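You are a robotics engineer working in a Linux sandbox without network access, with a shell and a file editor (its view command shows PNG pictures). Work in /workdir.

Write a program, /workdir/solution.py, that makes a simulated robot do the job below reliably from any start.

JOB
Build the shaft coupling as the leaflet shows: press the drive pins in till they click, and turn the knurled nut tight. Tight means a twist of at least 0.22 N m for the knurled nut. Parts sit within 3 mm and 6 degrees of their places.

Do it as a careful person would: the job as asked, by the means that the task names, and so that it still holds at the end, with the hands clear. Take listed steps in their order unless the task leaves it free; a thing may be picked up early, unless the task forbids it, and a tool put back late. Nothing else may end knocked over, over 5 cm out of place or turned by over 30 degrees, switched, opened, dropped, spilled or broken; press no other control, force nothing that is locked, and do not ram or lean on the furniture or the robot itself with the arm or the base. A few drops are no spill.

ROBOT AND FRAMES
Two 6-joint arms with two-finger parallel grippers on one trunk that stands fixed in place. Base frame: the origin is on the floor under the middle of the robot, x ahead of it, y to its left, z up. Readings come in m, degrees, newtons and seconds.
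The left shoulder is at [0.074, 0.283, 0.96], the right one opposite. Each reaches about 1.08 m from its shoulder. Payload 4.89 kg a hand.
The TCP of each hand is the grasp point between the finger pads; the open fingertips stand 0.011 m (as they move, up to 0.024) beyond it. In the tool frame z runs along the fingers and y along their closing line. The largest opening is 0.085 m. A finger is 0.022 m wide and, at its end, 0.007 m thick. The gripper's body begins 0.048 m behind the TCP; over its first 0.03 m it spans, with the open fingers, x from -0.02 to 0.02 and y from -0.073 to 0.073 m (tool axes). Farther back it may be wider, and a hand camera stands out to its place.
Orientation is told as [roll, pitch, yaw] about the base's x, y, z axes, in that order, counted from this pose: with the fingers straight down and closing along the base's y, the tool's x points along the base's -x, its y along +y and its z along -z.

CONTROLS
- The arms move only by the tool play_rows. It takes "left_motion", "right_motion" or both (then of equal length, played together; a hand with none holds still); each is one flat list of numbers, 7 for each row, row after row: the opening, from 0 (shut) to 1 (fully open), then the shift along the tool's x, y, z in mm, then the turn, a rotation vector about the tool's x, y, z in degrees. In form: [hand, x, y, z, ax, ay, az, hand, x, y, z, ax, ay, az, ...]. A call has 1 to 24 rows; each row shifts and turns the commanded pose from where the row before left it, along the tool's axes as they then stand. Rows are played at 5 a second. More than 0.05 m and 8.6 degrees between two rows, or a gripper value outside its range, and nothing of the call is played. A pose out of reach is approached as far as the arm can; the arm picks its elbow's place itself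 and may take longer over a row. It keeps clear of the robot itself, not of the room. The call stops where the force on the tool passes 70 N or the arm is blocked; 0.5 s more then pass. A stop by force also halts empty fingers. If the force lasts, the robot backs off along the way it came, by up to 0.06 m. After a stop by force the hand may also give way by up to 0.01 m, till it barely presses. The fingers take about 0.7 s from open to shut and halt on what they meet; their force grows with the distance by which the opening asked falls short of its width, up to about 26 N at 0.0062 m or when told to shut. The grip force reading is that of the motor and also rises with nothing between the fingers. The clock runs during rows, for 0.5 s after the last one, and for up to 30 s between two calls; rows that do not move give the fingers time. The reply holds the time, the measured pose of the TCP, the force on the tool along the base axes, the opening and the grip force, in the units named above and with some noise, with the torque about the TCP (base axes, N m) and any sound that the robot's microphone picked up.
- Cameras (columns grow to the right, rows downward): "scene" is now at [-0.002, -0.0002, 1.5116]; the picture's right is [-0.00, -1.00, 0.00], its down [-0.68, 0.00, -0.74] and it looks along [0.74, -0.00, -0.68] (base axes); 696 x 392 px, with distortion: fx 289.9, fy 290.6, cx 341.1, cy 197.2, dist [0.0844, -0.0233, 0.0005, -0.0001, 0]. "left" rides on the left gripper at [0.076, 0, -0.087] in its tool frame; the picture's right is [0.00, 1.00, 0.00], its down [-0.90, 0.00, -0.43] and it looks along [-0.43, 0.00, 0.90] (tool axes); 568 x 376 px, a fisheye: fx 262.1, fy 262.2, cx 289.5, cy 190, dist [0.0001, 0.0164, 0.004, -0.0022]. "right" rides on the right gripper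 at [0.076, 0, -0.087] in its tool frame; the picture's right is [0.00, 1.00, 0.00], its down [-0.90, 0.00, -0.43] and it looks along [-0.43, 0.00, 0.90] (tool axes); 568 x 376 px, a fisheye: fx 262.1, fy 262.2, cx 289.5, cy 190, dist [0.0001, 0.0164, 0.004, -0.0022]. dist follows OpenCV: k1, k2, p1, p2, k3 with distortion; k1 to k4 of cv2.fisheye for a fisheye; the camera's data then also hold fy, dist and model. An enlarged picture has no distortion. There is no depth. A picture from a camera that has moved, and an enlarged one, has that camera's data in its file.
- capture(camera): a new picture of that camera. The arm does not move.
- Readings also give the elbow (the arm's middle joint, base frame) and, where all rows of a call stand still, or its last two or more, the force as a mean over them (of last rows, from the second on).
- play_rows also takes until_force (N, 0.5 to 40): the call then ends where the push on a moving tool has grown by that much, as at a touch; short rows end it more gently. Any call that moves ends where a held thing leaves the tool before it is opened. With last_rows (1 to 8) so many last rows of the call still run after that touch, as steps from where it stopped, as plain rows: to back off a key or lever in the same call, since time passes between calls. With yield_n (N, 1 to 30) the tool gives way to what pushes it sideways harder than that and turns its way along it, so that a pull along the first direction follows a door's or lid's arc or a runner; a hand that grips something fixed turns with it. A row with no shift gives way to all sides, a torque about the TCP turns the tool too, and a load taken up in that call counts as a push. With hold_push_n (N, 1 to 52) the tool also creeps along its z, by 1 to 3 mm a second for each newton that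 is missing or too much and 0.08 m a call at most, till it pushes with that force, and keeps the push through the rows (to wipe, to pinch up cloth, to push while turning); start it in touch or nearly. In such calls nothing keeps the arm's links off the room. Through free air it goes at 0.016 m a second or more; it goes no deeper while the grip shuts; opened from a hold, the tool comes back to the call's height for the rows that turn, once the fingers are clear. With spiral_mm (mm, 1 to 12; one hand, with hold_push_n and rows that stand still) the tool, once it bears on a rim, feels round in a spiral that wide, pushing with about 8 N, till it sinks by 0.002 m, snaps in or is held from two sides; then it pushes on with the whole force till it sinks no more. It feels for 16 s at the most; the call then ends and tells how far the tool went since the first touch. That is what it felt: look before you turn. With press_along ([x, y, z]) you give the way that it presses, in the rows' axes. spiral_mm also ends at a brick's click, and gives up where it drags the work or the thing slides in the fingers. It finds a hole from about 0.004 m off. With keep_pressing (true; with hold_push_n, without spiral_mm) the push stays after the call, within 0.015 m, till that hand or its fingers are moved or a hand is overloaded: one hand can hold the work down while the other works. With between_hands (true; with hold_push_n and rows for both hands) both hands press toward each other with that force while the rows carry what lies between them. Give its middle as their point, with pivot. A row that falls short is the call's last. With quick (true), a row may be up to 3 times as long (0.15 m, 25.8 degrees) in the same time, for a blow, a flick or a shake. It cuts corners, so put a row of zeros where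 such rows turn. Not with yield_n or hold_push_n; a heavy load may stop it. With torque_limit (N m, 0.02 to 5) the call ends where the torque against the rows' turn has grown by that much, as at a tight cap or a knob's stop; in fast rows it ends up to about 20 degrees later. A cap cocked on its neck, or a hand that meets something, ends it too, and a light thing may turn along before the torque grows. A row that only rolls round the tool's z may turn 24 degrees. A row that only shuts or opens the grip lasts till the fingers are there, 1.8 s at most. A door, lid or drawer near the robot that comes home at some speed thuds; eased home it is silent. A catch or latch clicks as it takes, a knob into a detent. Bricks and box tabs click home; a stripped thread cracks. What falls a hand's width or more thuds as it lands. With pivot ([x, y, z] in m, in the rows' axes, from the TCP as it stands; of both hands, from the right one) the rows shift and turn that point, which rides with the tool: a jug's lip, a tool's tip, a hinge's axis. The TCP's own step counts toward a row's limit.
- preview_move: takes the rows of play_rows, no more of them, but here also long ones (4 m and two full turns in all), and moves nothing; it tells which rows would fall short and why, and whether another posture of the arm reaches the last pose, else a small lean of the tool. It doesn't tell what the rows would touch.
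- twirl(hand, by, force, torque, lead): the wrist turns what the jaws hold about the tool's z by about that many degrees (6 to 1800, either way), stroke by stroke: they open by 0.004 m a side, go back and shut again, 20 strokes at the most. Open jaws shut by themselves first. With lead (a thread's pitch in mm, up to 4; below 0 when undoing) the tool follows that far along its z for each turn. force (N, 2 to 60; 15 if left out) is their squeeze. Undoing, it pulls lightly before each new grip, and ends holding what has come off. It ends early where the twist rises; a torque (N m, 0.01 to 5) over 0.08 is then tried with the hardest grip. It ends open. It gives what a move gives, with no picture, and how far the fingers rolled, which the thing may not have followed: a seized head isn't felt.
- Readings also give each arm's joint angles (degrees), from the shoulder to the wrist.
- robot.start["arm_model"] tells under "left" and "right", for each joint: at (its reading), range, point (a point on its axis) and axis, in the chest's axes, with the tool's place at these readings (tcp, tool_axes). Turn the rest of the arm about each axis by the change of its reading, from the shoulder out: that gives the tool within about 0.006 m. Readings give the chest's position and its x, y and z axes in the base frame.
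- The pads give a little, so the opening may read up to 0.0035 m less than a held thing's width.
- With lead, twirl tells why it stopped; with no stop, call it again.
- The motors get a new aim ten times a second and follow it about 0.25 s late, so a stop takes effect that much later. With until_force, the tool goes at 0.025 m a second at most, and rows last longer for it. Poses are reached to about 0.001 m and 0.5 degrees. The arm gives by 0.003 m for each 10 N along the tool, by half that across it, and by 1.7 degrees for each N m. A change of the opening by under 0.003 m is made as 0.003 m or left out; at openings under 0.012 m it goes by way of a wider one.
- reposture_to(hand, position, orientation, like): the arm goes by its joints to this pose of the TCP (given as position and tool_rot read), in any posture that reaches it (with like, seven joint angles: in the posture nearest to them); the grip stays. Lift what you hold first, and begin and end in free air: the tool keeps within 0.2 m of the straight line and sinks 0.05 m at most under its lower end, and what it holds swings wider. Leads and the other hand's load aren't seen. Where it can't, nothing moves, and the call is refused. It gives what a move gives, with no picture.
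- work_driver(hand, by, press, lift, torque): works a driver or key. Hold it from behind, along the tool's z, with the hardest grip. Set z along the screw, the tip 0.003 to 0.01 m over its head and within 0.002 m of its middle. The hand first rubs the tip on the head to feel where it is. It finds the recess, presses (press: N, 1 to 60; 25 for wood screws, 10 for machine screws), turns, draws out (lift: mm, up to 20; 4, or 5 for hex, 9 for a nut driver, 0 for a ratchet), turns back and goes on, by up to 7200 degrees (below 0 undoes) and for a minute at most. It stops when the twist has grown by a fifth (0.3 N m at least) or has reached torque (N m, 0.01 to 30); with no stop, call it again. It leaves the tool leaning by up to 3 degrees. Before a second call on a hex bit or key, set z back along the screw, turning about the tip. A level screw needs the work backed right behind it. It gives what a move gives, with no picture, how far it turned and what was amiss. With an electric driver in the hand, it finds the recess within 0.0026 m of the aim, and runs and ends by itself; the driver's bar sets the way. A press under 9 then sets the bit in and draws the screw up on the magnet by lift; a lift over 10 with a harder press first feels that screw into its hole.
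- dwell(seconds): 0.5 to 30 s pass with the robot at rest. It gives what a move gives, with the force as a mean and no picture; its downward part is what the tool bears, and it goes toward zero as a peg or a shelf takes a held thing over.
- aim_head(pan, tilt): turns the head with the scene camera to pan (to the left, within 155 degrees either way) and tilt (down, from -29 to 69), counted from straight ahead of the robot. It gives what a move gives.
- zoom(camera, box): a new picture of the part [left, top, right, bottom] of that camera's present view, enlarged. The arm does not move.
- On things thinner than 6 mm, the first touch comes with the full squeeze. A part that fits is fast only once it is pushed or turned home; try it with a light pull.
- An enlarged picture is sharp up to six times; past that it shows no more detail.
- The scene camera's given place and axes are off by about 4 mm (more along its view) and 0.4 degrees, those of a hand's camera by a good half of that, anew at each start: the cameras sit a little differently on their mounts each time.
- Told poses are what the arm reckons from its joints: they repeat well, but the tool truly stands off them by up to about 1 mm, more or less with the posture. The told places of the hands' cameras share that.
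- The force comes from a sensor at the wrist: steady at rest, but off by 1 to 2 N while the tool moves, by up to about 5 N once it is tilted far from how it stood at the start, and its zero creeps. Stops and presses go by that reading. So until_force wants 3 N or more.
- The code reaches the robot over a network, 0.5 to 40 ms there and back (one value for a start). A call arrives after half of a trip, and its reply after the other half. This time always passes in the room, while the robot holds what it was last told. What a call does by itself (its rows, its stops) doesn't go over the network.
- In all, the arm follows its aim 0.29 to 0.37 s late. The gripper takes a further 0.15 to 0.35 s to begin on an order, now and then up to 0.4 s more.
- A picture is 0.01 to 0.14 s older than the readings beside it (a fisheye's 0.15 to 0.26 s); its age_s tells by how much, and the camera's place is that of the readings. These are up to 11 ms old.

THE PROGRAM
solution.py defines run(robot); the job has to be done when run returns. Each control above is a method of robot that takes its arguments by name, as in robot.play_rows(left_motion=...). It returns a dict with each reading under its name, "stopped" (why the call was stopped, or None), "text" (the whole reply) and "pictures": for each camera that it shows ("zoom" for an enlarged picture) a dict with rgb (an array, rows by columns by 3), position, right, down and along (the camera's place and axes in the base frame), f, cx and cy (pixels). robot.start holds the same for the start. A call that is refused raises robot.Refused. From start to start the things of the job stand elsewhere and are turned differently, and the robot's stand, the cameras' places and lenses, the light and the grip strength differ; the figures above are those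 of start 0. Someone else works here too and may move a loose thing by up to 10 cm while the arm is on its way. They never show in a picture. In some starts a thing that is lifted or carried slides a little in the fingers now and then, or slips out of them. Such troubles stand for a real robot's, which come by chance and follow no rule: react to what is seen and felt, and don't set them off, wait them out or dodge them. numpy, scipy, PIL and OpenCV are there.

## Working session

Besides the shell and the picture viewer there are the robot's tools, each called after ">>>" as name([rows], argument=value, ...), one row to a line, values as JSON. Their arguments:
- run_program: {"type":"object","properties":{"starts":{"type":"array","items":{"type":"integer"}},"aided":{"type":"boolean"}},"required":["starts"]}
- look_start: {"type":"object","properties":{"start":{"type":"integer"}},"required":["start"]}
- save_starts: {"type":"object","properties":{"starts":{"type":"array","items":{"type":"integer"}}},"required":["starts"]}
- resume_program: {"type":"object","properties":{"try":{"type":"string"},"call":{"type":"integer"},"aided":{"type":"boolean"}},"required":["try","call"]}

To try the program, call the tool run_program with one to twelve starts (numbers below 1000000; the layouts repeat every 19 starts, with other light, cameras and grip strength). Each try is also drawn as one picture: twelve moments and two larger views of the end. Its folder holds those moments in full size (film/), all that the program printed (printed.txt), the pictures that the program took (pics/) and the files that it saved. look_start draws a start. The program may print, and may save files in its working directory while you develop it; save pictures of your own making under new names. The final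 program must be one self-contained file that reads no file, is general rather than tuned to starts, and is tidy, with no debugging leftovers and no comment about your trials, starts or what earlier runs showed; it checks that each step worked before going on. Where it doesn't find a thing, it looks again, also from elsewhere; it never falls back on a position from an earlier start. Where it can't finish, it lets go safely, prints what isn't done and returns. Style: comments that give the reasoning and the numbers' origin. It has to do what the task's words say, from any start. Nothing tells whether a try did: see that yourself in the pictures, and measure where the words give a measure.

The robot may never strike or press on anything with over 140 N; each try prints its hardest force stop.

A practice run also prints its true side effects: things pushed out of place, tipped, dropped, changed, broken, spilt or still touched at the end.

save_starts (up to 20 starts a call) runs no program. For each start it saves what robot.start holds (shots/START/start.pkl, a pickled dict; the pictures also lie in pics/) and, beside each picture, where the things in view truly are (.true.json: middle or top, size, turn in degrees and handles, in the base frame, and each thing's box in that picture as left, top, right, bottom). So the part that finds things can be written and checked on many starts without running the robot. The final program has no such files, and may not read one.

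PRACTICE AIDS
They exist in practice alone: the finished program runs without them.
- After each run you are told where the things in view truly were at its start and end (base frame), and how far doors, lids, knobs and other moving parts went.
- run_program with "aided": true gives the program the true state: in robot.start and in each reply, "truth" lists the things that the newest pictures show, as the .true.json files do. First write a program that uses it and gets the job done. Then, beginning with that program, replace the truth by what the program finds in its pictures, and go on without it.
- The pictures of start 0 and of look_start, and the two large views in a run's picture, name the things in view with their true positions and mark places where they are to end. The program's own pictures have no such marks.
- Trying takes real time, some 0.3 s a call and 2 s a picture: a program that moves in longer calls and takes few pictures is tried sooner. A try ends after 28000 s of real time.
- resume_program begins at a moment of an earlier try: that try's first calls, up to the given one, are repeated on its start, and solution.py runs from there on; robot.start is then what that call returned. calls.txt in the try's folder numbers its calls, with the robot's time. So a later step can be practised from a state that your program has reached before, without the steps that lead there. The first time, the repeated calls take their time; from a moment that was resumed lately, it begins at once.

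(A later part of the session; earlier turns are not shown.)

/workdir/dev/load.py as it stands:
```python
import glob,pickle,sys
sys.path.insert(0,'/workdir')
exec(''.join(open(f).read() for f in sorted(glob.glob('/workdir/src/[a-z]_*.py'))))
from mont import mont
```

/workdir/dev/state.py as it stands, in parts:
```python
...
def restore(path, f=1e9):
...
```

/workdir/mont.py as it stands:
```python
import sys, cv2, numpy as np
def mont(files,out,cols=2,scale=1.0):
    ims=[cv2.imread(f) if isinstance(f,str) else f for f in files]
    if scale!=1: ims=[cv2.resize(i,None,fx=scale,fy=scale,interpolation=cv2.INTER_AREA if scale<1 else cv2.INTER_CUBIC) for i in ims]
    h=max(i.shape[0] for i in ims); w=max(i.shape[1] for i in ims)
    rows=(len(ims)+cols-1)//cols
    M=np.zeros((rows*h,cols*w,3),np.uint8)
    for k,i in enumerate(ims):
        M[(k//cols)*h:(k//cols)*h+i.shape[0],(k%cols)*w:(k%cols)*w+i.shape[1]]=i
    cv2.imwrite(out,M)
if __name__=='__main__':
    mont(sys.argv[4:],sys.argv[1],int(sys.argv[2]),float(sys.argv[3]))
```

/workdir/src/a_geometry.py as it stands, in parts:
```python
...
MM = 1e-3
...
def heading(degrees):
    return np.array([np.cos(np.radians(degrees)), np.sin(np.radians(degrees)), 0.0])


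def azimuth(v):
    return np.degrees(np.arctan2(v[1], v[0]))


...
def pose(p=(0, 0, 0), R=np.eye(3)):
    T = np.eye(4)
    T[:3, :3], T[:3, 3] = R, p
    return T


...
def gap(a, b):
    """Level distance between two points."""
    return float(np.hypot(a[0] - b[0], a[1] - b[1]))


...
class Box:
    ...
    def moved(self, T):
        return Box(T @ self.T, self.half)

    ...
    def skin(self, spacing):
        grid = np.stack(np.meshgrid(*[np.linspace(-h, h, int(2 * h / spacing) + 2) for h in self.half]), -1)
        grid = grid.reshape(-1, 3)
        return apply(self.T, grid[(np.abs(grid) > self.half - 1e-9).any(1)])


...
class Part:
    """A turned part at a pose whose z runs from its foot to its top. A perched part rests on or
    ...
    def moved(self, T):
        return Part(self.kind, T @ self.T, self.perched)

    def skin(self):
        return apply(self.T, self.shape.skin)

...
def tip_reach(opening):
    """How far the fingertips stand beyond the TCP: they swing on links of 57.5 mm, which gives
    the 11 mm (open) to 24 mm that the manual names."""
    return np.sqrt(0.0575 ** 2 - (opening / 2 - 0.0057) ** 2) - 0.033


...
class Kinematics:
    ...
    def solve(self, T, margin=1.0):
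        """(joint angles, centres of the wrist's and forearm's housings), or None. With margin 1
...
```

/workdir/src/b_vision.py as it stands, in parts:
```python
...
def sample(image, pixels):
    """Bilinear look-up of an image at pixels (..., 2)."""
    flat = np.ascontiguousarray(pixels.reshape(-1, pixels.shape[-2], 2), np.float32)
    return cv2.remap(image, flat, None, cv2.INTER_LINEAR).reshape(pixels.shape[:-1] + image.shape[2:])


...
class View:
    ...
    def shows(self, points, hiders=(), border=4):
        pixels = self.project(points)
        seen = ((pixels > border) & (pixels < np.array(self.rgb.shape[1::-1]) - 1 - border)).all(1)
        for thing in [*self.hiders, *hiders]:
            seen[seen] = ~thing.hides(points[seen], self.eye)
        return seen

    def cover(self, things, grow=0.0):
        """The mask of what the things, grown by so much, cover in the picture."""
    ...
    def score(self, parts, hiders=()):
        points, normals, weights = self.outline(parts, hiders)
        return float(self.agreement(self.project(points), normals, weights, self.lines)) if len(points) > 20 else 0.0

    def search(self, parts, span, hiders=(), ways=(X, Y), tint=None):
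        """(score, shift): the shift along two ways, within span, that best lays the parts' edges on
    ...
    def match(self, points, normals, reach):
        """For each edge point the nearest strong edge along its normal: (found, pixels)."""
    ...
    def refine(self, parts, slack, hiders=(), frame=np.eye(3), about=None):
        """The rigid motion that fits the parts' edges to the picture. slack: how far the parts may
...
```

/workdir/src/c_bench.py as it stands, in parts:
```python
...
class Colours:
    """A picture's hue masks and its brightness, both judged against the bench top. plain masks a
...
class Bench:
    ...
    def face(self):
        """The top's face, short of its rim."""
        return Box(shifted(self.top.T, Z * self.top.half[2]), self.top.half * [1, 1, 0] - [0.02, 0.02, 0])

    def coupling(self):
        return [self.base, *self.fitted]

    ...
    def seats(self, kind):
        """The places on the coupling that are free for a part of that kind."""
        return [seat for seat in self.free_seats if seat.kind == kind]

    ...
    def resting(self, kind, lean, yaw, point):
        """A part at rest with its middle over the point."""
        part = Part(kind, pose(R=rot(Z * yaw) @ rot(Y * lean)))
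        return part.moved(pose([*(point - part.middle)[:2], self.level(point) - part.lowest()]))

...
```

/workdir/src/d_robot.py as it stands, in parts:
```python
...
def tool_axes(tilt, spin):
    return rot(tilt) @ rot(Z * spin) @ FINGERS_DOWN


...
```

```bash
cd /workdir; python3 dev/summary.py 19 | grep -v "stopped in row 1 " | cut -c1-150 | awk '/^#####/{n=0} {if(n++<32) print}' | grep -v "== rubber bush.*tilt -\?[12]\?0 " ; cat runs/019_start200/log.txt | cut -c1-150
```

```text
##### 019_start192 layout 2 [372 803s The coupling is built, and its nut has been turned to 0.33 N m.
     [242 434s] inspect 0.43 [-0.3 -0. 10.2]
     [242 434s] HANGS
     [252 448s] held 0.55 [-3. -0.3 0.5] [ 0.1 -17.6 -0. ]
     [254 451s] held 0.88 [ 3.2 -0.2 -4.3] [-0.7 -1.7 -0.2]
   [335 578s] == thick washer right tilt 0 cost 1.3 [ 0.716 -0.
     [337 583s] not there
     [338 583s] around [1, 0, 0, 0, 0, 0, 2] [('drive pin',  ([1.065, 0.09 , 0.747]),  ([-1. , 0.01, -0.09]))] strange []
     [347 588s] scene [1, 0, 0, 0, 0, 0, 1] [('drive pin',  ([1.065, 0.09 , 0.747]),  ([-1. , 0.01, -0.09]))] strange [ ([ 0.78, -0.03, 0.75])]
     [350 597s] inspect 0.48 [-0.4 0. -4.6]
     [350 597s] find [1, 0, 0, 0, 0, 0, 1] [('drive pin',  ([1.065, 0.09 , 0.747]),  ([-1. , 0.01, -0.09]))] strange []
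##### 019_start194 layout 4 [442 913s The coupling is built, and its nut has been turned to 0.33 N m.
     [174 309s] inspect 0.61 [-0.4 -0.1 11.5]
     [174 309s] HANGS
     [238 416s] * play_rows stopped in row 6 (left hand): the held thing left the tool; the commanded pose is now the measured one [] []
     [239 416s] held 0.83 [ 0. 0.1 10.2] [ 0.6 -2.8 -0. ]
     [260 449s] inspect 0.58 [-0.3 0.1 8.2]
     [260 449s] HANGS
     [269 461s] held 0.57 [-4.4 -0. 1.3] [-0.1 1.6 -0. ]
     [280 475s] inspect 0.14 [-0.3 -0. 1.5]
     [290 483s] scene [0, 2, 1, 1, 1, 1, 1] [('rubber bush',  ([0.908, 0.048, 0.751]),  ([-0.93, 0.36, 0. ]))] strange []
     [290 483s] == rubber bush left tilt -50 cost 6.6 [0.908 0.048 0.751] 
   [363 620s] == collared bush right tilt 0 cost 1.9 [ 0.824 -0
     [368 635s] BAD GRIP
   [370 638s] == collared bush right tilt 0 cost 1.9 [ 0.826 -0
     [373 642s] not there
     [374 642s] around [0, 0, 0, 0, 0, 1, 1] [] strange [ ([ 0.81, -0.07, 0.75])]
     [384 655s] scene [0, 0, 0, 0, 1, 1, 1] [] strange []
##### 019_start195 layout 5 [392 853s The coupling is built, and its nut has been turned to 0.33 N m.
     [174 311s] inspect 0.45 [-0.4 0.1 12.8]
     [174 311s] HANGS
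     [183 327s] held 0.87 [-0.9 0.5 1.2] [ 0.1 -3.8 0. ]
     [266 472s] held not seen 0.25
     [266 472s] LOST at [0.818 0.071 0.833]
     [271 480s] around [0, 0, 1, 1, 1, 1, 1] [] strange []
     [281 488s] scene [0, 1, 1, 1, 1, 1, 1] [] strange []
##### 019_start196 layout 6  Stopped: Unfinished('a knurled nut would not go in') | Not done: 1 x knurled nut
     [39 79s] == drive pin right tilt -40 cost 5.5 [ 1.029 -0.028 0.76 ] 
     [59 116s] inspect 0.63 [-0. -0.1 -1.4]
   [118 224s] == drive pin left tilt -10 cost 2.5 [0.776 0.207 
     [127 242s] held 0.52 [-3. 0.8 6.2] [0. 1.5 0. ]
     [129 244s] held 0.48 [-2.2 0. 1.3] [0.1 0. 0. ]
     [134 252s] pressed 22 False -0.1 [-5.7 2.6 22.6] 
     [135 260s] pressed 30 True -15.0 [-2.8 -0.1 4.4] heard: snap
     [182 348s] * play_rows stopped in row 19 (left hand): the held thing left the tool; the commanded pose is now the measured one [] []
     [183 348s] held not seen 0.25
     [183 348s] LOST at [0.846 0.087 0.878]
     [189 357s] around [0, 5, 1, 1, 1, 1, 1] [('rubber bush',  ([0.778, 0.172, 0.751]),  ([-0.64, -0.77, 0. ]))] strange []
     [189 357s] == rubber bush left tilt -50 cost 6.2 [0.778 0.172 0.751] 
     [197 374s] held 0.90 [ 0. -0.4 2.4] [0.2 0.4 0.3]
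     [212 399s] * play_rows stopped in row 4 (left hand): the held thing left the tool; the commanded pose is now the measured one [] []
     [213 399s] held 0.88 [-0.8 -0. 5.5] [0.5 1.5 0. ]
     [232 436s] * play_rows stopped in row 12 (left hand): the held thing left the tool; the commanded pose is now the measured one ['heard: thud'] []
     [233 436s] held not seen 0.25
     [233 436s] LOST at [0.829 0.093 0.92 ]
     [238 445s] around [0, 3, 1, 1, 1, 1, 1] [] strange []
     [247 463s] held 0.77 [-2.3 -0.2 2.1] [0. 0.1 0. ]
     [252 469s] * play_rows stopped in row 8 (left hand): the held thing left the tool; the commanded pose is now the measured one [] []
     [253 469s] held 0.71 [ 2.1 -0.3 -2.5] [ 0. -17.4 0. ]
     [285 524s] BAD GRIP
     [296 543s] * play_rows stopped in row 5 (left hand): the held thing left the tool; the commanded pose is now the measured one [] []
     [297 543s] held 0.36 [ 3. -0. 13.1] [-0. -1.2 0. ]
[14 18s] coupling 0.84 [-7.3   0.01  1.11] [ 0.    0.   -0.37]
[16 23s] coupling 0.67 [-1.43  0.61 -0.13] [0.   0.   0.05]
[18 27s] coupling 0.62 [-0.66 -1.08  0.22] [ 0.    0.   -0.07]
[22 36s] touch True 0.7616710388303963 [-0.2  0.4  1. ] 0.0
[24 39s] calibrated left [-0.4  -0.07  1.49 -0.03 -0.07 -0.03  0.97 -0.21  0.01  0.04  0.12  0.04 -0.05 -0.05 -0.14 -0.03 -0.06  0.1   0.1 ] [ 0.78   
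[29 54s] coupling 0.71 [-6.05  3.17  6.62] [ 0.    0.   -0.26]
[31 58s] coupling 0.68 [ 4.21 -8.62  0.52] [0.   0.   0.02]
[33 62s] coupling 0.68 [7.7  5.6  0.12] [0.   0.   0.13]
[37 73s] touch False 0.7612518771211803 [-0.6  0.2  2.8] 0.0
[39 76s] Traceback (most recent call last):
  File "solution.py", line 1781, in run
    task()
    ~~~~^^
  File "solution.py", line 1278, in run
    self.set_up()
    ~~~~~~~~~~~^^
  File "solution.py", line 1372, in set_up
    self.calibrate(arm)
    ~~~~~~~~~~~~~~^^^^^
  File "solution.py", line 1399, in calibrate
    start = pose([*bench.base.foot[:2], self.feel_face(arm)], bench.base.T[:3, :3])
                                        ~~~~~~~~~~~~~~^^^^^
  File "solution.py", line 1442, in feel_face
    raise Unfinished("the base flange is not where the cameras see it")
<run_path>.Unfinished: the base flange is not where the cameras see it
Traceback (most recent call last):
  File "/workdir/dev/summary.py", line 8, in <module>
    w=l.split('] ',1)[1]; odd=False
      ~~~~~~~~~~~~~~~^^^
IndexError: list index out of range
```

```bash
cd /workdir && sed -i "s/w=l.split('] ',1)\[1\]; odd=False/w=(l.split('] ',1)+['lowered'])[1]; odd=False/" dev/summary.py; for s in 192 194 195 196 197 198 199; do awk '/== rubber/{k=1; printf "\n%s %s t%s", "'$s'", $1, $8} /== (spacer|hub)/{k=0} k&&/gripped/{printf " | grip %s %s", $4, $5} k&&/lowered/{printf " | low %s left %s sh %s F %s %s %s %s", $4,$6,$8,$(NF-3),$(NF-2),$(NF-1),$NF} k&&/inspect/{printf " | insp %s %s", $4, $NF} k&&/left the tool/{printf " SLIP(r%s)", $8} k&&/LOST|HANGS|BAD|NOT IN/{printf " %s",$3} k&&/pressed/{printf " press%s",$6}' runs/019_start$s/log.txt; done | cut -c1-190
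```

```text
192 [152 t20 | grip 0.0208 2.2 | low False left -0.8 sh 0.0 F -0.2] [-0.1 -0.4 1.4] | insp 0.95 -0.5]
192 [173 t0 | grip 0.0204 3.4 | low True left 20.4 sh 0.0 F 0.4] [-0.2 0.1 0.2] | insp 0.96 -0.1]
192 [189 t-10 | grip 0.0204 1.3 | low False left 0.1 sh 0.0 F -0.5] [-0.5 0.5 0.9] | insp 0.96 -0.1]
192 [206 t0 | grip 0.0208 1.4 | low False left -0.3 sh 0.0 F ] [0.9 0.1 1.4] | insp 0.90 -0.6]
192 [227 t0 | grip 0.0196 5.5 | low True left 19.5 sh 0.0 F [ 0.7 -0.8 0.4] | insp 0.43 10.2] HANGS
192 [242 t0 | grip 0.0212 3.8 | low False left -0.3 sh 0.0 F -0.2] [0.3 0.1 3.3] | insp 0.88 ]
192 [265 t-10 | grip 0.0204 1.5 | low False left -0.5 sh 0.0 F [0.4 0. 2. ] | insp 0.91 -0.3]
194 [156 t0 | grip 0.0206 3.3 | low True left 18.8 sh 0.0 F [ 0.2 -0.3 -0.1] | insp 0.61 11.5] HANGS
194 [174 t0 | grip 0.022 7.4 | low True left 0.1 sh 0.0 F [ 0. -0.5 1.1] | insp 0.93 -0.4]
194 [190 t0 | grip 0.0203 1.1 | low False left 0.5 sh 0.0 F [ 0.8 -0.5 1.2] | insp 0.89 0.3]
194 [207 t0 | grip 0.0203 0.1 | low False left -0.9 sh 0.0 F [ 0.8 -0.3 0.6] | insp 0.93 -0.1]
194 [224 t0 | grip 0.0203 2.3 SLIP(r6) | low False left -0.3 sh 0.0 F [ 0.5 -0.1 2.6] | insp 0.93 -0.2]
194 [244 t0 | grip 0.0206 3.0 | low True left 19.2 sh 0.0 F [ 0.2 -0.1 0.2] | insp 0.58 8.2] HANGS
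194 [260 t0 | grip 0.022 7.2 | low True left 14.9 sh 0.0 F -0.1] [-0.1 -0.1 1.6] | insp 0.14 1.5]
194 [290 t-50 | grip 0.0199 1.0 | low False left -0.2 sh 0.0 F -0.2] [-2.2 1.4 2.2] | insp 0.91 -0.6]
194 [307 t0 | grip 0.0203 1.6 | low False left -0.7 sh 0.0 F [ 0.2 -0.3 0.6] | insp 0.94 -0.4]
195 [151 t10 SLIP(r1) | grip 0.0208 3.6 | low True left 19.2 sh 0.0 F -0.3] [-0.3 -0.3 0.3] | insp 0.45 12.8] HANGS
195 [174 t0 | grip 0.0215 8.6 | low False left -0.3 sh 0.0 F 0.8] [-0.2 -1. 2.3] | insp 0.92 0.5]
195 [191 t0 | grip 0.0205 3.6 | low True left 19.5 sh 0.0 F [ 0.3 -0.2 -0.7] | insp 0.96 0.5]
195 [210 t0 | grip 0.0201 1.4 | low False left -0.5 sh 0.0 F [ 0.4 -0.6 1.5] | insp 0.94 -0.3]
195 [225 t10 | grip 0.0201 1.2 | low False left -0.1 sh 0.0 F [0.8 0.2 2. ] | insp 0.96 -0.3]
195 [241 t0 | grip 0.0205 2.3 | low False left -0.7 sh 0.0 F [ 0.3 -0.5 1.2] | insp 0.94 0.2]
195 [258 t0 | grip 0.0201 0.0 LOST
195 [281 t0 SLIP(r1) | grip 0.0205 3.2 | low True left 19.2 sh 0.0 F [ 0.1 0. -0.4] | insp 0.96 0.5]
196 [159 t30 | grip 0.0202 1.6 | low False left -0.6 sh 0.0 F [ 0.8 1.2 -0.9] | insp 0.93 -0.2]
196 [174 t0 | grip 0.0209 3.8 SLIP(r19) LOST
196 [189 t-50 | grip 0.0202 1.3 | low False left -0.1 sh 0.0 F [ 1. 2.3 -0.6] | insp 0.93 -0.3]
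196 [205 t0 | grip 0.0205 2.4 SLIP(r4) | low False left -0.0 sh 0.0 F 0.1] [0.7 0.5 0.1] | insp 0.93 0.2]
196 [225 t-10 | grip 0.0194 6.2 SLIP(r12) LOST
196 [238 t-10 | grip 0.0209 2.6 SLIP(r8) | low True left 13.6 sh 0.0 F [ 0.3 0.5 -0.2] | insp 0.57 ]
196 [258 t10 | grip 0.0205 0.7 | low False left -0.8 sh 0.0 F -0.1] [0.4 0.4 0.1] | insp 0.92 -0.2]
196 [276 t10 SLIP(r1) SLIP(r1) | grip 0.0295 0.1 BAD
196 [287 t10 SLIP(r1) SLIP(r1) | grip 0.0209 3.5 SLIP(r5) LOST
196 [314 t10 | grip 0.0205 2.2 SLIP(r7) | low False left -1.0 sh 0.0 F [ 1. 0.6 -0.9] | insp 0.85 0.3]
197 [152 t20 SLIP(r1) | grip 0.0195 0.0 | low False left -1.0 sh 0.0 F -0.1] [-1.1 0.7 -0.1] | insp 0.91 ]
197 [167 t0 | grip 0.0208 2.8 | low True left 19.3 sh 0.0 F -0.3] [-0.6 0.8 0.4] | insp 0.96 -0.4]
197 [185 t0 | grip 0.0203 2.1 | low False left -0.9 sh 0.0 F -0.3] [-2.2 0.2 0.6] | insp 0.97 0.2]
197 [200 t0 | grip 0.0203 2.3 | low False left -0.0 sh 0.0 F -0.1] [-0.8 0.2 1.9] | insp 0.97 0.3]
197 [216 t0 | grip 0.02 1.4 | low False left -0.4 sh 0.0 F 0.3] [-0.4 0. 1.4] | insp 0.96 -0.2]
197 [231 t0 SLIP(r1) | grip 0.0208 3.1 | low False left -0.4 sh 0.0 F -0.2] [-0.1 0.6 -0.3] | insp 0.91 0.3]
198 [158 t0 | grip 0.0206 2.4 SLIP(r7) | low True left 12.2 sh 0.0 F 0.2] [-0.3 0.4 -1.3] | insp 0.94 0.4]
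198 [176 t0 | grip 0.0206 2.1 | low True left 10.3 sh 0.0 F -0.2] [-0.7 -0.1 -3.7] | insp 0.94 -0.4]
198 [193 t0 | grip 0.0203 2.3 | low False left -1.6 sh 0.0 F ] [0.4 0.2 1.7] | insp 0.93 0.1]
198 [210 t0 | grip 0.0199 1.4 | low False left -0.2 sh 0.0 F [ 0.2 -0.8 -0.4] | insp 0.93 -0.2]
198 [226 t0 | grip 0.0203 0.9 | low False left -0.6 sh 0.0 F [ 0.1 0.7 -0.5] | insp 0.92 0.4]
198 [241 t0 | grip 0.0206 0.7 | low False left -0.2 sh 0.0 F [ 0.2 -0.1 0.4] | insp 0.91 0.3]
199 [155 t0 | grip 0.0209 2.3 | low False left -0.2 sh 0.0 F 0.7] [-0.1 0.3 0.1] | insp 0.95 -0.3]
199 [173 t0 | grip 0.0204 1.3 LOST
199 [197 t0 | grip 0.0209 2.4 | low True left 18.4 sh 0.0 F [ 0.5 -0.2 -0.8] | insp 0.58 9.1] HANGS
199 [214 t0 | grip 0.0216 6.0 | low True left 11.8 sh 0.0 F [ 0.6 -0.2 -0.5] | insp 0.06 1.9] | insp 0.14 2.] | insp 0.16 -2.1] | insp 0.09 -1.5] | insp 0.06 -2.8] | insp 0.10 -2.7]
199 [244 t0 | grip 0.0209 2.0 | low False left -0.4 sh 0.0 F [ 0.4 0. -0.3] | insp 0.92 0.1]
199 [261 t0 | grip 0.0209 1.9 | low False left -1.5 sh 0.0 F [ 0.7 -0.2 0.2] | insp 0.91 -0.4]
199 [278 t0 | grip 0.0211 1.7 | low False left -0.4 sh 0.0 F 0.7] [0.9 0. 0.1] | insp 0.94 0.6]
199 [295 t0 | grip 0.0204 1.8 SLIP(r7) | low False left -0.7 sh 0.0 F [ 1.6 -0.4 0.4] | insp 0.91 -0.4] | insp 0.07 ]
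```

```bash
cd /workdir && sed -n '/^\[238 /,/^\[258 /p' runs/019_start196/log.txt | cut -c1-150; sed -n '/^\[260 /,/^\[280 /p' runs/019_start194/log.txt | cut -c1-150;  python3 mont.py tmp/m.png 4 0.62 runs/019_start196/v0247_held.jpg runs/019_start196/v0253_held.jpg runs/019_start196/v0258_inspect.jpg runs/019_start194/v0269_held.jpg runs/019_start194/v0271_held.jpg runs/019_start192/v0337_sight.jpg runs/019_start192/v0338_around.jpg runs/019_start192/v0350_find.jpg
```

```text
[238 445s] around [0, 3, 1, 1, 1, 1, 1] [] strange []
[238 445s] == rubber bush left tilt -10 cost 2.5 [0.8   0.142 0.755] 
[240 449s] sight 0.88 [0.8   0.142 0.755] [-0.1  0.3 -0.1] [0. 0. 1.] ('err', array([ 0.6, -1.6,  0.1]))
[244 457s] gripped 0.0209 2.6 [0.1 0.3 0.2] [-0.1  0.6  1. ]
[247 463s] held 0.77 [-2.3 -0.2  2.1] [0.  0.1 0. ]
[249 465s] held 0.81 [-0.2  0.   0.4] [ 0.1 -0.   0. ]
[250 465s] coupling 0.69 [ 0.2  -0.04 -0.12] [0.   0.   0.05]
[252 469s]    * play_rows stopped in row 8 (left hand): the held thing left the tool; the commanded pose is now the measured one [] []
[253 469s] held 0.71 [ 2.1 -0.3 -2.5] [  0.  -17.4   0. ]
[254 471s] lowered True left 13.6 short 0.0 miss [ 0.4 -0.6] [ 0.3  0.5 -0.2] 
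[258 476s] coupling 0.69 [ 0.04 -0.23  0.06] [ 0.   0.  -0.1]
[260 449s] coupling 0.83 [-0.25 -0.01 -0.21] [0.   0.   0.01]
[260 449s] inspect 0.58 [-0.3  0.1  8.2]
[260 449s] HANGS
[260 449s] == rubber bush left tilt 0 cost 0.7 [ 0.741 -0.022  0.784] 
[262 451s] sight 0.53 [ 0.742 -0.021  0.789] [1.3 0.7 5.3] [-0.    0.05  1.  ] ('err', array([-1.8, -0.8, -5.8]))
[266 458s] gripped 0.022 7.2 [-0.1 -0.8 -0.2] [ 0.2 -0.2  0.5]
[269 461s] held 0.57 [-4.4 -0.   1.3] [-0.1  1.6 -0. ]
[271 465s] held 0.58 [-0.4 -0.1  0.5] [-0.   0.1  0. ]
[272 465s] coupling 0.76 [ 0.26 -0.26  0.16] [0.   0.   0.03]
[276 471s] lowered True left 14.9 short 0.0 miss [ 0.2 -0.1] [-0.1 -0.1  1.6] 
[280 475s] coupling 0.85 [ 0.19 -0.18  0.12] [ 0.    0.   -0.04]
```

View /workdir/tmp/m.png

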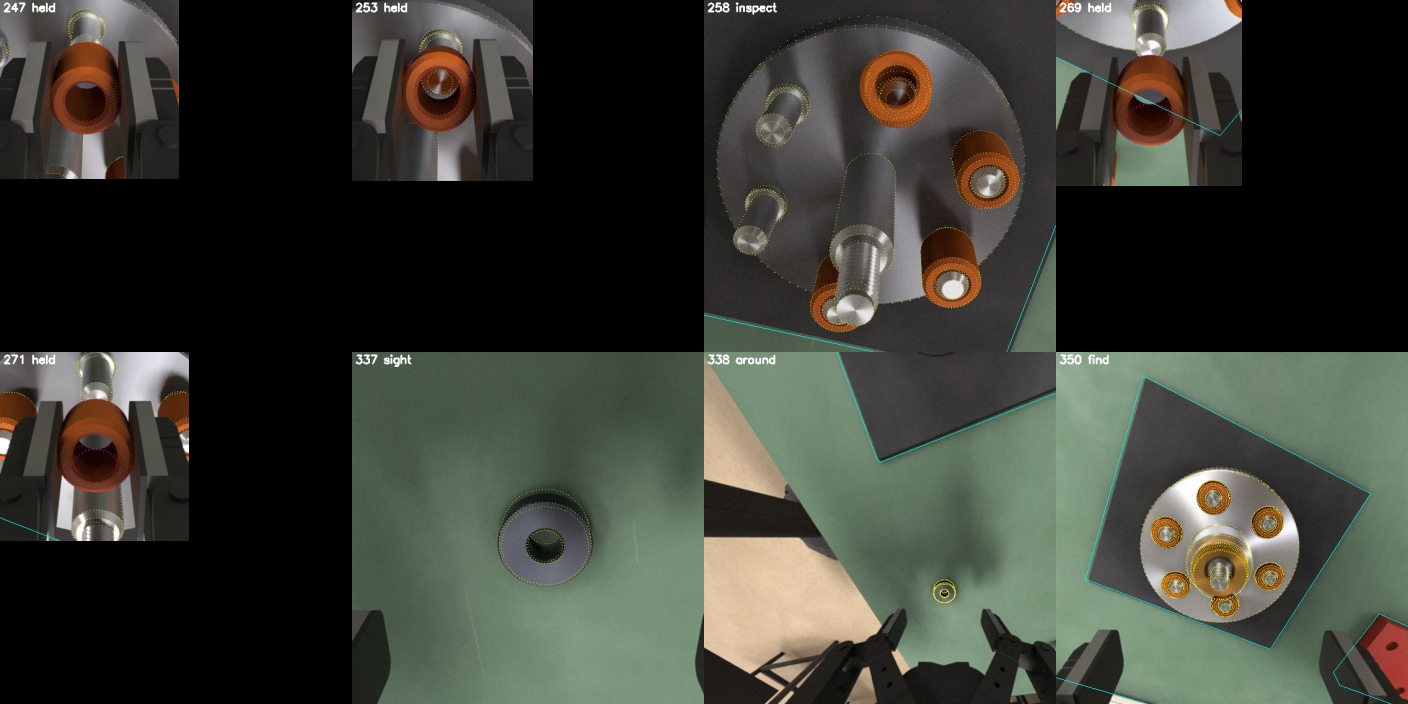

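```bash
cd /workdir && sed -n '/== knurled/,$p' runs/019_start196/log.txt | grep -v "coupling\|File\|\^\|task\|self\." | cut -c1-130 | head -24; python3 - <<'EOF'
import glob,re,collections,numpy as np
D=collections.defaultdict(list)
for f in glob.glob('/workdir/runs/01[89]_*/log.txt'):
    kind=None; infind=False
    for l in open(f):
        if '] ' not in l: continue
        w=l.split('] ',1)[1]
        m=re.match(r'== (\w+ \w+)',w)
        if m: kind=m[1]; infind=False
        if w.startswith('scene'): infind=True
        v=[float(x) for x in re.findall(r'-?\d+\.\d*',w)]
        if w.startswith('gripped'): D[kind,'grip'].append(v[0]*1e3)
        if w.startswith('inspect') and not infind: D[kind,'insp'].append(v[0]); D[kind,'inspz'].append(v[3])
        if w.startswith('held 0'): D[kind,'held'].append(v[0])
        if w.startswith('sight'): D[kind,'sight'].append(v[0])
for k in sorted(D,key=lambda k:(k[1],k[0])):
    a=np.sort(D[k]); print(k[1],k[0],len(a),a[:4].round(2),'med',np.median(a).round(2),a[-3:].round(2))
EOF
```

```text
[501 912s] == knurled nut right tilt 20 cost 2.5 [ 0.944 -0.338  0.748] SPOT [0.76 0.22 0.74]
[503 917s] sight 0.56 [ 0.947 -0.339  0.749] [ 3.7 -1.   0.7] [0. 0. 1.] ('err', array([ 0.4, -0.2,  0.9]))
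[507 925s] gripped 0.0331 43.4 [ 0.1 -0.3 -0.1] [-0.6  2.5  1.1]
[511 935s] held 0.59 [ 1.2 -0.4 -0.7] [-0. -0.  0.]
[517 944s] == knurled nut left tilt 0 cost 1.4 [0.76  0.22  0.748] SPOT [0.76 0.25 0.74]
[521 959s] sight 0.58 [0.76  0.221 0.749] [0.1 0.6 0.4] [0. 0. 1.] ('err', array([ 0.1, -0.4,  0.6]))
[527 969s] gripped 0.0338 42.2 [-1.3  0.2  0.4] [-0.5 -0.1  0.3]
[530 972s] held 0.61 [ 0.6  0.3 -0.7] [ 0.1 -0.  -0. ]
[536 981s] == knurled nut left tilt 0 cost 0.8 [0.76  0.25  0.748] SPOT [0.76 0.22 0.74]
[538 983s] sight 0.59 [0.76  0.249 0.749] [ 0.2 -0.7  0.3] [0. 0. 1.] ('err', array([ 0.2, -0.7,  0.6]))
[544 993s] gripped 0.0338 42.8 [-0.1 -0.4 -0.3] [ 0.  -0.2  0.5]
[547 996s] held 0.63 [ 0.2  0.2 -0.1] [0.2 0.2 0. ]
[553 1005s] == knurled nut left tilt 0 cost 0.8 [0.76  0.22  0.748] SPOT [0.76 0.25 0.74]
[555 1007s] sight 0.60 [0.76  0.22  0.749] [ 0.4 -0.4  0.4] [0. 0. 1.] ('err', array([ 0.4, -1.4,  0.6]))
[561 1017s] gripped 0.0338 41.6 [-0.6  0.5  0.1] [ 0.1 -0.5  0.6]
[564 1020s] held 0.61 [ 0.9  0.2 -0.3] [ 0.1 -0.  -0. ]
[570 1030s] == knurled nut left tilt 0 cost 0.8 [0.76  0.25  0.748] SPOT [0.76 0.22 0.74]
[572 1032s] sight 0.58 [0.761 0.249 0.749] [ 0.6 -1.1  0.4] [0. 0. 1.] ('err', array([-0.4, -1.1,  0.6]))
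[578 1042s] gripped 0.0338 42.8 [ 0.5  0.3 -0.4] [-0.5 -0.3  0.2]
[581 1045s] held 0.61 [0.7 0.6 0.1] [ 0.1 -0.2 -0. ]
[587 1054s] == knurled nut left tilt 0 cost 0.8 [0.76  0.22  0.748] SPOT [0.76 0.25 0.74]
[589 1056s] sight 0.60 [0.76  0.219 0.749] [ 0.3 -0.9  0.4] [0. 0. 1.] ('err', array([ 0.3, -0.9,  0.6]))
[595 1065s] gripped 0.0338 42.4 [ 0.7  0.6 -0.2] [-0.6 -0.4  0.1]
[598 1069s] held 0.60 [ 0.6  0.  -0.6] [-0.2 -0.1  0. ]
grip collared bush 11 [ 0.  38.8 39.1 39.2] med 39.6 [39.9 40.  40. ]
grip drive pin 68 [11.5 11.5 11.5 11.5] med 11.9 [12.2 12.2 12.2]
grip hub flange 13 [46.3 46.5 47.9 47.9] med 47.9 [48.  48.  48.1]
grip knurled nut 26 [ 0.  32.8 32.9 32.9] med 33.8 [34.1 34.1 34.1]
grip rubber bush 81 [19.4 19.5 19.6 19.9] med 20.5 [22.  22.1 29.5]
grip spacer ring 11 [36.7 36.7 36.7 36.7] med 36.8 [37.6 37.7 38.2]
grip thick washer 12 [ 0.  34.7 34.8 35.3] med 35.75 [36.  36.  36.1]
held collared bush 10 [0.75 0.77 0.77 0.79] med 0.8 [0.82 0.85 0.85]
held drive pin 73 [0.48 0.48 0.49 0.5 ] med 0.62 [0.74 0.75 0.78]
held hub flange 23 [0.41 0.49 0.5  0.51] med 0.61 [0.68 0.69 0.7 ]
held knurled nut 25 [0.59 0.59 0.6  0.61] med 0.63 [0.67 0.68 0.77]
held rubber bush 90 [0.36 0.5  0.52 0.55] med 0.83 [0.9  0.91 0.91]
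held spacer ring 10 [0.82 0.85 0.86 0.87] med 0.88 [0.89 0.89 0.9 ]
held thick washer 9 [0.77 0.77 0.78 0.78] med 0.78 [0.8  0.81 0.85]
insp collared bush 10 [0.82 0.82 0.82 0.82] med 0.83 [0.85 0.87 0.9 ]
insp drive pin 66 [0.52 0.52 0.53 0.54] med 0.66 [0.79 0.79 0.83]
insp hub flange 10 [0.75 0.75 0.76 0.77] med 0.78 [0.78 0.81 0.82]
insp knurled nut 9 [0.49 0.54 0.55 0.55] med 0.58 [0.58 0.63 0.65]
insp rubber bush 74 [0.06 0.14 0.43 0.45] med 0.93 [0.96 0.97 0.97]
insp spacer ring 10 [0.63 0.78 0.8  0.8 ] med 0.81 [0.85 0.85 0.88]
insp thick washer 9 [0.77 0.78 0.79 0.8 ] med 0.81 [0.84 0.85 0.85]
inspz collared bush 10 [-0.8 -0.3 -0.3 -0.2] med -0.1 [ 0.  0. -0.]
inspz drive pin 66 [-1.5 -1.4 -0.7 -0.6] med 0.0 [0.5 0.7 0.9]
inspz hub flange 10 [0.3 0.4 0.5 0.6] med 0.65 [0.9 0.9 1. ]
inspz knurled nut 9 [-0.3 -0.   0.1  0.2] med 0.3 [0.5 0.6 0.6]
inspz rubber bush 74 [-1.  -0.7 -0.6 -0.6] med -0.1 [11.5 11.9 12.8]
inspz spacer ring 10 [-0.9  0.1  0.1  0.4] med 0.45 [0.6 0.7 0.8]
inspz thick washer 9 [-1.3 -0.7 -0.6 -0.6] med -0.4 [-0.3 -0.3 -0. ]
sight collared bush 11 [0.86 0.86 0.87 0.87] med 0.87 [0.89 0.9  0.92]
sight drive pin 68 [0.33 0.38 0.41 0.54] med 0.64 [0.76 0.78 0.78]
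sight hub flange 13 [0.72 0.73 0.73 0.74] med 0.78 [0.79 0.79 0.81]
sight knurled nut 26 [0.52 0.54 0.54 0.56] med 0.58 [0.62 0.65 0.65]
sight rubber bush 82 [0.23 0.32 0.34 0.5 ] med 0.89 [0.94 0.95 0.95]
sight spacer ring 11 [0.88 0.9  0.91 0.92] med 0.92 [0.93 0.94 0.94]
sight thick washer 12 [0.65 0.67 0.67 0.67] med 0.7 [0.74 0.8  0.83]
```

```bash
cd /workdir && cat > tmp/t.py <<'EOF'
exec(open('dev/state.py').read())
def dbg(*a): pass
job,v=restore(sorted(glob.glob('runs/019_start196/s05*_sight.pkl'))[1]); b=job.bench; P=job.planner
seat=b.seats('knurled nut')[0]; print(seat.foot)
for arm in job.arms:
    for tilt in (0,3,5,10):
        out=[]
        for dz in (0,.012,.0265,.05):
            toward=azimuth(arm.kinematics.root-seat.foot)
            R=tool_axes(tilt*heading(toward+90),toward-180); T=pose(seat.foot+Z*(0.004+dz)-R[:,2]*tip_reach(.0334),R)
            s=arm.kinematics.solve(T,0); out.append(None if s is None else s[0].round()[[2,5]])
        print(arm.hand,gap(arm.kinematics.root,seat.foot).__round__(3),tilt,out)
print(job.arms[0].kinematics.limits)
EOF
python3 tmp/t.py; for d in runs/009_* runs/018_* runs/019_*; do grep -m1 calibrated $d/log.txt 2>/dev/null | sed 's/.*\] \[/[/' | sed "s|^|$d |" | cut -c1-60; done; ls shots | tr '\n' ' '
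```

```text
[0.88072871 0.04981782 0.82552344]
left 0.9 0 [array([22., -9.]), array([21., -9.]), array([18., -9.]), array([13., -9.])]
left 0.9 3 [array([31., -9.]), array([30., -9.]), array([29., -9.]), array([26., -9.])]
left 0.9 5 [array([36., -9.]), array([35., -9.]), array([34., -9.]), array([31., -9.])]
left 0.9 10 [array([45., -9.]), array([45., -9.]), array([44., -9.]), array([42., -9.])]
right 0.946 0 [None, None, None, None]
right 0.946 3 [None, None, None, None]
right 0.946 5 [None, None, None, None]
right 0.946 10 [array([24., -8.]), array([23., -8.]), array([21., -8.]), array([17., -8.])]
[[-170.  170.]
 [ -95.  112.]
 [   2.  164.]
 [ -66.  273.]
 [-170.  170.]
 [-175.  175.]]
runs/018_start1 [0.7805 0.0001 0.7619] rms 0.462760052794584
runs/018_start12 [0.8302 0.0991 0.7621] rms 0.44409055922964
runs/018_start18 [ 0.8296 -0.0502  0.7628] rms 0.44649127994
runs/018_start3 [ 0.7797 -0.0498  0.7617] rms 0.498515793106
runs/019_start192 [ 0.7802 -0.1006  0.7617] rms 0.4359633866
runs/019_start194 [0.7796 0.0003 0.7613] rms 0.5257643289411
runs/019_start195 [0.78   0.049  0.7622] rms 0.4816739977226
runs/019_start196 [0.8803 0.0486 0.7617] rms 0.4471071820621
runs/019_start197 [ 0.7796 -0.0504  0.7616] rms 0.4572429000
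runs/019_start198 [0.7793 0.0999 0.7616] rms 0.4657533277301
runs/019_start199 [ 0.7796 -0.      0.7616] rms 0.4141847602
runs/019_start200 [ 0.78   -0.0505  0.7617] rms 0.4409356377
0 1 10 100 1001 11 12 13 14 15 16 17 18 19 2 22 29 3 37 4 5 6 7 8 9 
```

```bash
cd /workdir && cat > tmp/t.py <<'EOF'
exec(open('dev/load.py').read())
for n in range(19):
    S=pickle.load(open(f'shots/{n}/start.pkl','rb')); c=S['pictures']['scene']; im=c['rgb']
    T=pose(c['position'],np.array([c['right'],c['down'],c['along']]).T)
    xs=np.arange(.6,1.05,.004); ys=np.arange(-.3,.3,.004); P=np.stack(np.meshgrid(xs,ys,[.744],indexing='ij'),-1).reshape(-1,3)
    L=(P-T[:3,3])@T[:3,:3]; u=L[:,:2]/L[:,2:]; r2=(u**2).sum(1,keepdims=True); u=u*(1+c['dist'][0]*r2+c['dist'][1]*r2**2)*c['f']+[c['cx'],c['cy']]
    g=sample(np.float32(im),u[None])[0].reshape(len(xs),len(ys),3); m=np.float32((g[...,1]<1.1*g[...,0])&(g[...,0]<1.35*g[...,1])&(g.sum(2)<330))
    k=np.ones((45,50),np.float32); s=cv2.filter2D(m,-1,k/k.sum()); i,j=np.unravel_index(s.argmax(),s.shape)
    print(n,(round(xs[i],2),round(ys[j],2)),end='; ')
EOF
python3 tmp/t.py | sed 's/np.float64//g'
```

```text
0 ((1.04), (-0.3)); 1 ((0.76), (0.0)); 2 ((0.78), (-0.11)); 3 ((0.78), (-0.06)); 4 ((0.79), (-0.0)); 5 ((0.78), (0.06)); 6 ((0.88), (0.04)); 7 ((0.78), (-0.04)); 8 ((0.78), (0.1)); 9 ((0.78), (0.0)); 10 ((0.77), (-0.05)); 11 ((1.05), (-0.3)); 12 ((0.84), (0.1)); 13 ((0.78), (-0.05)); 14 ((0.84), (-0.06)); 15 ((0.84), (-0.0)); 16 ((0.78), (0.01)); 17 ((1.04), (0.3)); 18 ((0.84), (-0.06)); 
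```

```bash
cd /workdir && cat > tmp/t.py <<'EOF'
exec(open('dev/state.py').read())
import collections
# washer vs nut merits in all dumps that show one of them
rows=collections.defaultdict(list)
for f in sorted(glob.glob('runs/01[589]*/s*_sight.pkl')+glob.glob('runs/01[589]*/s*_around.pkl')+glob.glob('runs/01[589]*/s0039_scene.pkl')):
    S=pickle.load(open(f,'rb'))
    if '196' in f and int(f.split('/s')[-1][:4])>540: continue
    first=pickle.load(open(glob.glob(f.rsplit('/',1)[0]+'/s00[34]?_scene.pkl')[0],'rb'))
    cands=[Part(*p) for p in S['loose'] if p[0] in('thick washer','knurled nut')]
    if not cands: continue
    job=None
    for c in cands:
        L=(c.middle-S['T'][:3,3])@S['T'][:3,:3]; u=L[:2]/L[2]*S['f']+S['centre']
        if L[2]<0 or ('scene' not in f and (u.min()<40 or u.max()>520)): continue
        if job is None: job,v=restore(f); b=job.bench
        if not v.shows(c.skin(),[]).all(): continue
        true=min((Part(*p) for p in first['loose'] if p[0] in('thick washer','knurled nut')),key=lambda p:gap(p.middle,c.middle))
        kind=true.kind if gap(true.middle,c.middle)<.02 else c.kind
        region=v.cover([b.face()])&~v.cover([*v.hiders,b.leaflet,b.rack,b.mat,*b.coupling(),*b.loose],3*MM); col=Colours(v,region)
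        out=[]
        for k in ('thick washer','knurled nut'):
            p=b.resting(k,0,0,c.middle); p=p.moved(pose(v.search([p],9*MM)[1])); p=p.moved(v.refine([p],(4,4,0,0,0,0))); cov=v.cover([p])
            out+=[v.score([p]),col.hue['grey'][cov].mean()]
        rows[kind,f.split('_')[-1][:-4]].append((*out,np.median(col.brightness[cov]),np.diff(np.percentile(col.brightness[cov],[15,85]))[0]))
for k,r in sorted(rows.items()):
    r=np.array(r); print(k,len(r),'\n  edgeW-edgeN',np.sort(r[:,0]-r[:,2]).round(2),'\n  bright',np.sort(r[:,4]).round(2),'\n  fillW-fillN',np.sort(r[:,1]-r[:,3]).round(2)[[0,-1]])
EOF
python3 tmp/t.py
```

```text
('knurled nut', 'around') 5 
  edgeW-edgeN [-0.15 -0.15 -0.13 -0.02 -0.02] 
  bright [-0.2  -0.12 -0.11 -0.02  0.  ] 
  fillW-fillN [-0.03  0.07]
('knurled nut', 'scene') 15 
  edgeW-edgeN [-0.21 -0.21 -0.14 -0.12 -0.09 -0.08 -0.07 -0.07 -0.06 -0.06 -0.06 -0.06 -0.05 -0.05 -0.05] 
  bright [-0.3  -0.29 -0.27 -0.25 -0.24 -0.24 -0.18 -0.17 -0.17 -0.13 -0.1  -0.1  -0.06 -0.05  0.01] 
  fillW-fillN [0.01 0.04]
('knurled nut', 'sight') 30 
  edgeW-edgeN [-0.25 -0.25 -0.23 -0.23 -0.22 -0.22 -0.21 -0.2  -0.2  -0.18 -0.18 -0.18 -0.17 -0.17 -0.16 -0.16 -0.15 -0.15 -0.11 -0.05 -0.02 -0.02 -0.01 -0.01 -0.01 -0.01  0.    0.01  0.01  0.02] 
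  bright [-0.64 -0.37 -0.22 -0.21 -0.12 -0.   -0.    0.02  0.03  0.03  0.04  0.04  0.04  0.04  0.04  0.05  0.05  0.11  0.11  0.11  0.12  0.13  0.14  0.14  0.16  0.16  0.31  0.36  0.65  0.66] 
  fillW-fillN [-0.02  0.13]
('thick washer', 'around') 10 
  edgeW-edgeN [-0.01  0.08  0.09  0.12  0.14  0.21  0.21  0.22  0.29  0.29] 
  bright [-1.29 -1.17 -1.02 -1.02 -1.01 -0.99 -0.88 -0.87 -0.69 -0.44] 
  fillW-fillN [-0.01  0.12]
('thick washer', 'scene') 15 
  edgeW-edgeN [0.22 0.22 0.22 0.23 0.23 0.24 0.24 0.24 0.26 0.26 0.26 0.27 0.28 0.28 0.29] 
  bright [-1.25 -1.25 -1.23 -1.22 -1.19 -1.18 -1.18 -1.17 -1.16 -1.15 -1.15 -1.15 -1.13 -1.12 -1.12] 
  fillW-fillN [0.05 0.07]
('thick washer', 'sight') 17 
  edgeW-edgeN [0.18 0.23 0.28 0.28 0.29 0.3  0.3  0.3  0.31 0.31 0.32 0.33 0.33 0.33 0.35 0.36 0.38] 
  bright [-1.3  -1.18 -1.18 -1.16 -1.11 -1.1  -1.04 -1.02 -1.01 -1.   -1.   -0.96 -0.9  -0.89 -0.83 -0.67 -0.22] 
  fillW-fillN [0.01 0.07]
```

```bash
cd /workdir && tail -22 runs/019_start199/log.txt | grep -v "File\|\^\|task\|self\.\|coupling" | cut -c1-200; ls runs/019_start199 | grep "jpg" | tail -3; f=$(ls runs/019_start199/v*find.jpg | tail -1); python3 mont.py tmp/m.png 2 0.9 $f $(ls runs/019_start199/v*inspect.jpg | tail -1)
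```

```text
[304 512s] held 0.81 [-0.   0.4  0.9] [ 0.1  0.1 -0. ]
[309 518s]    * play_rows stopped in row 7 (left hand): the held thing left the tool; the commanded pose is now the measured one [] []
[310 518s] held 0.55 [-1.4  0.1  2.8] [-0.  0.  0.]
[311 520s] lowered False left -0.7 short 0.0 miss [ 0.2 -0.2] [ 1.6 -0.4  0.4] 
[315 524s] inspect 0.91 [-0.3 -0.1 -0.4]
[325 532s] scene [0, 0, 1, 1, 1, 1, 1] [] strange [array([ 0.81, -0.02,  0.75])]
[328 541s] inspect 0.07 [ 0.3  0.  -3. ]
[328 541s] find [0, 1, 1, 1, 1, 1, 1] [('rubber bush', array([ 0.775, -0.025,  0.771]), array([-0.04,  1.  , -0.  ]))] strange [array([ 0.78, -0.03,  0.75])]
[328 541s] Traceback (most recent call last):
    raise Unfinished(f"no {kind} is to be seen where a hand can take it")
<run_path>.Unfinished: no rubber bush is to be seen where a hand can take it

v0315_inspect.jpg
v0325_scene.jpg
v0328_find.jpg
```

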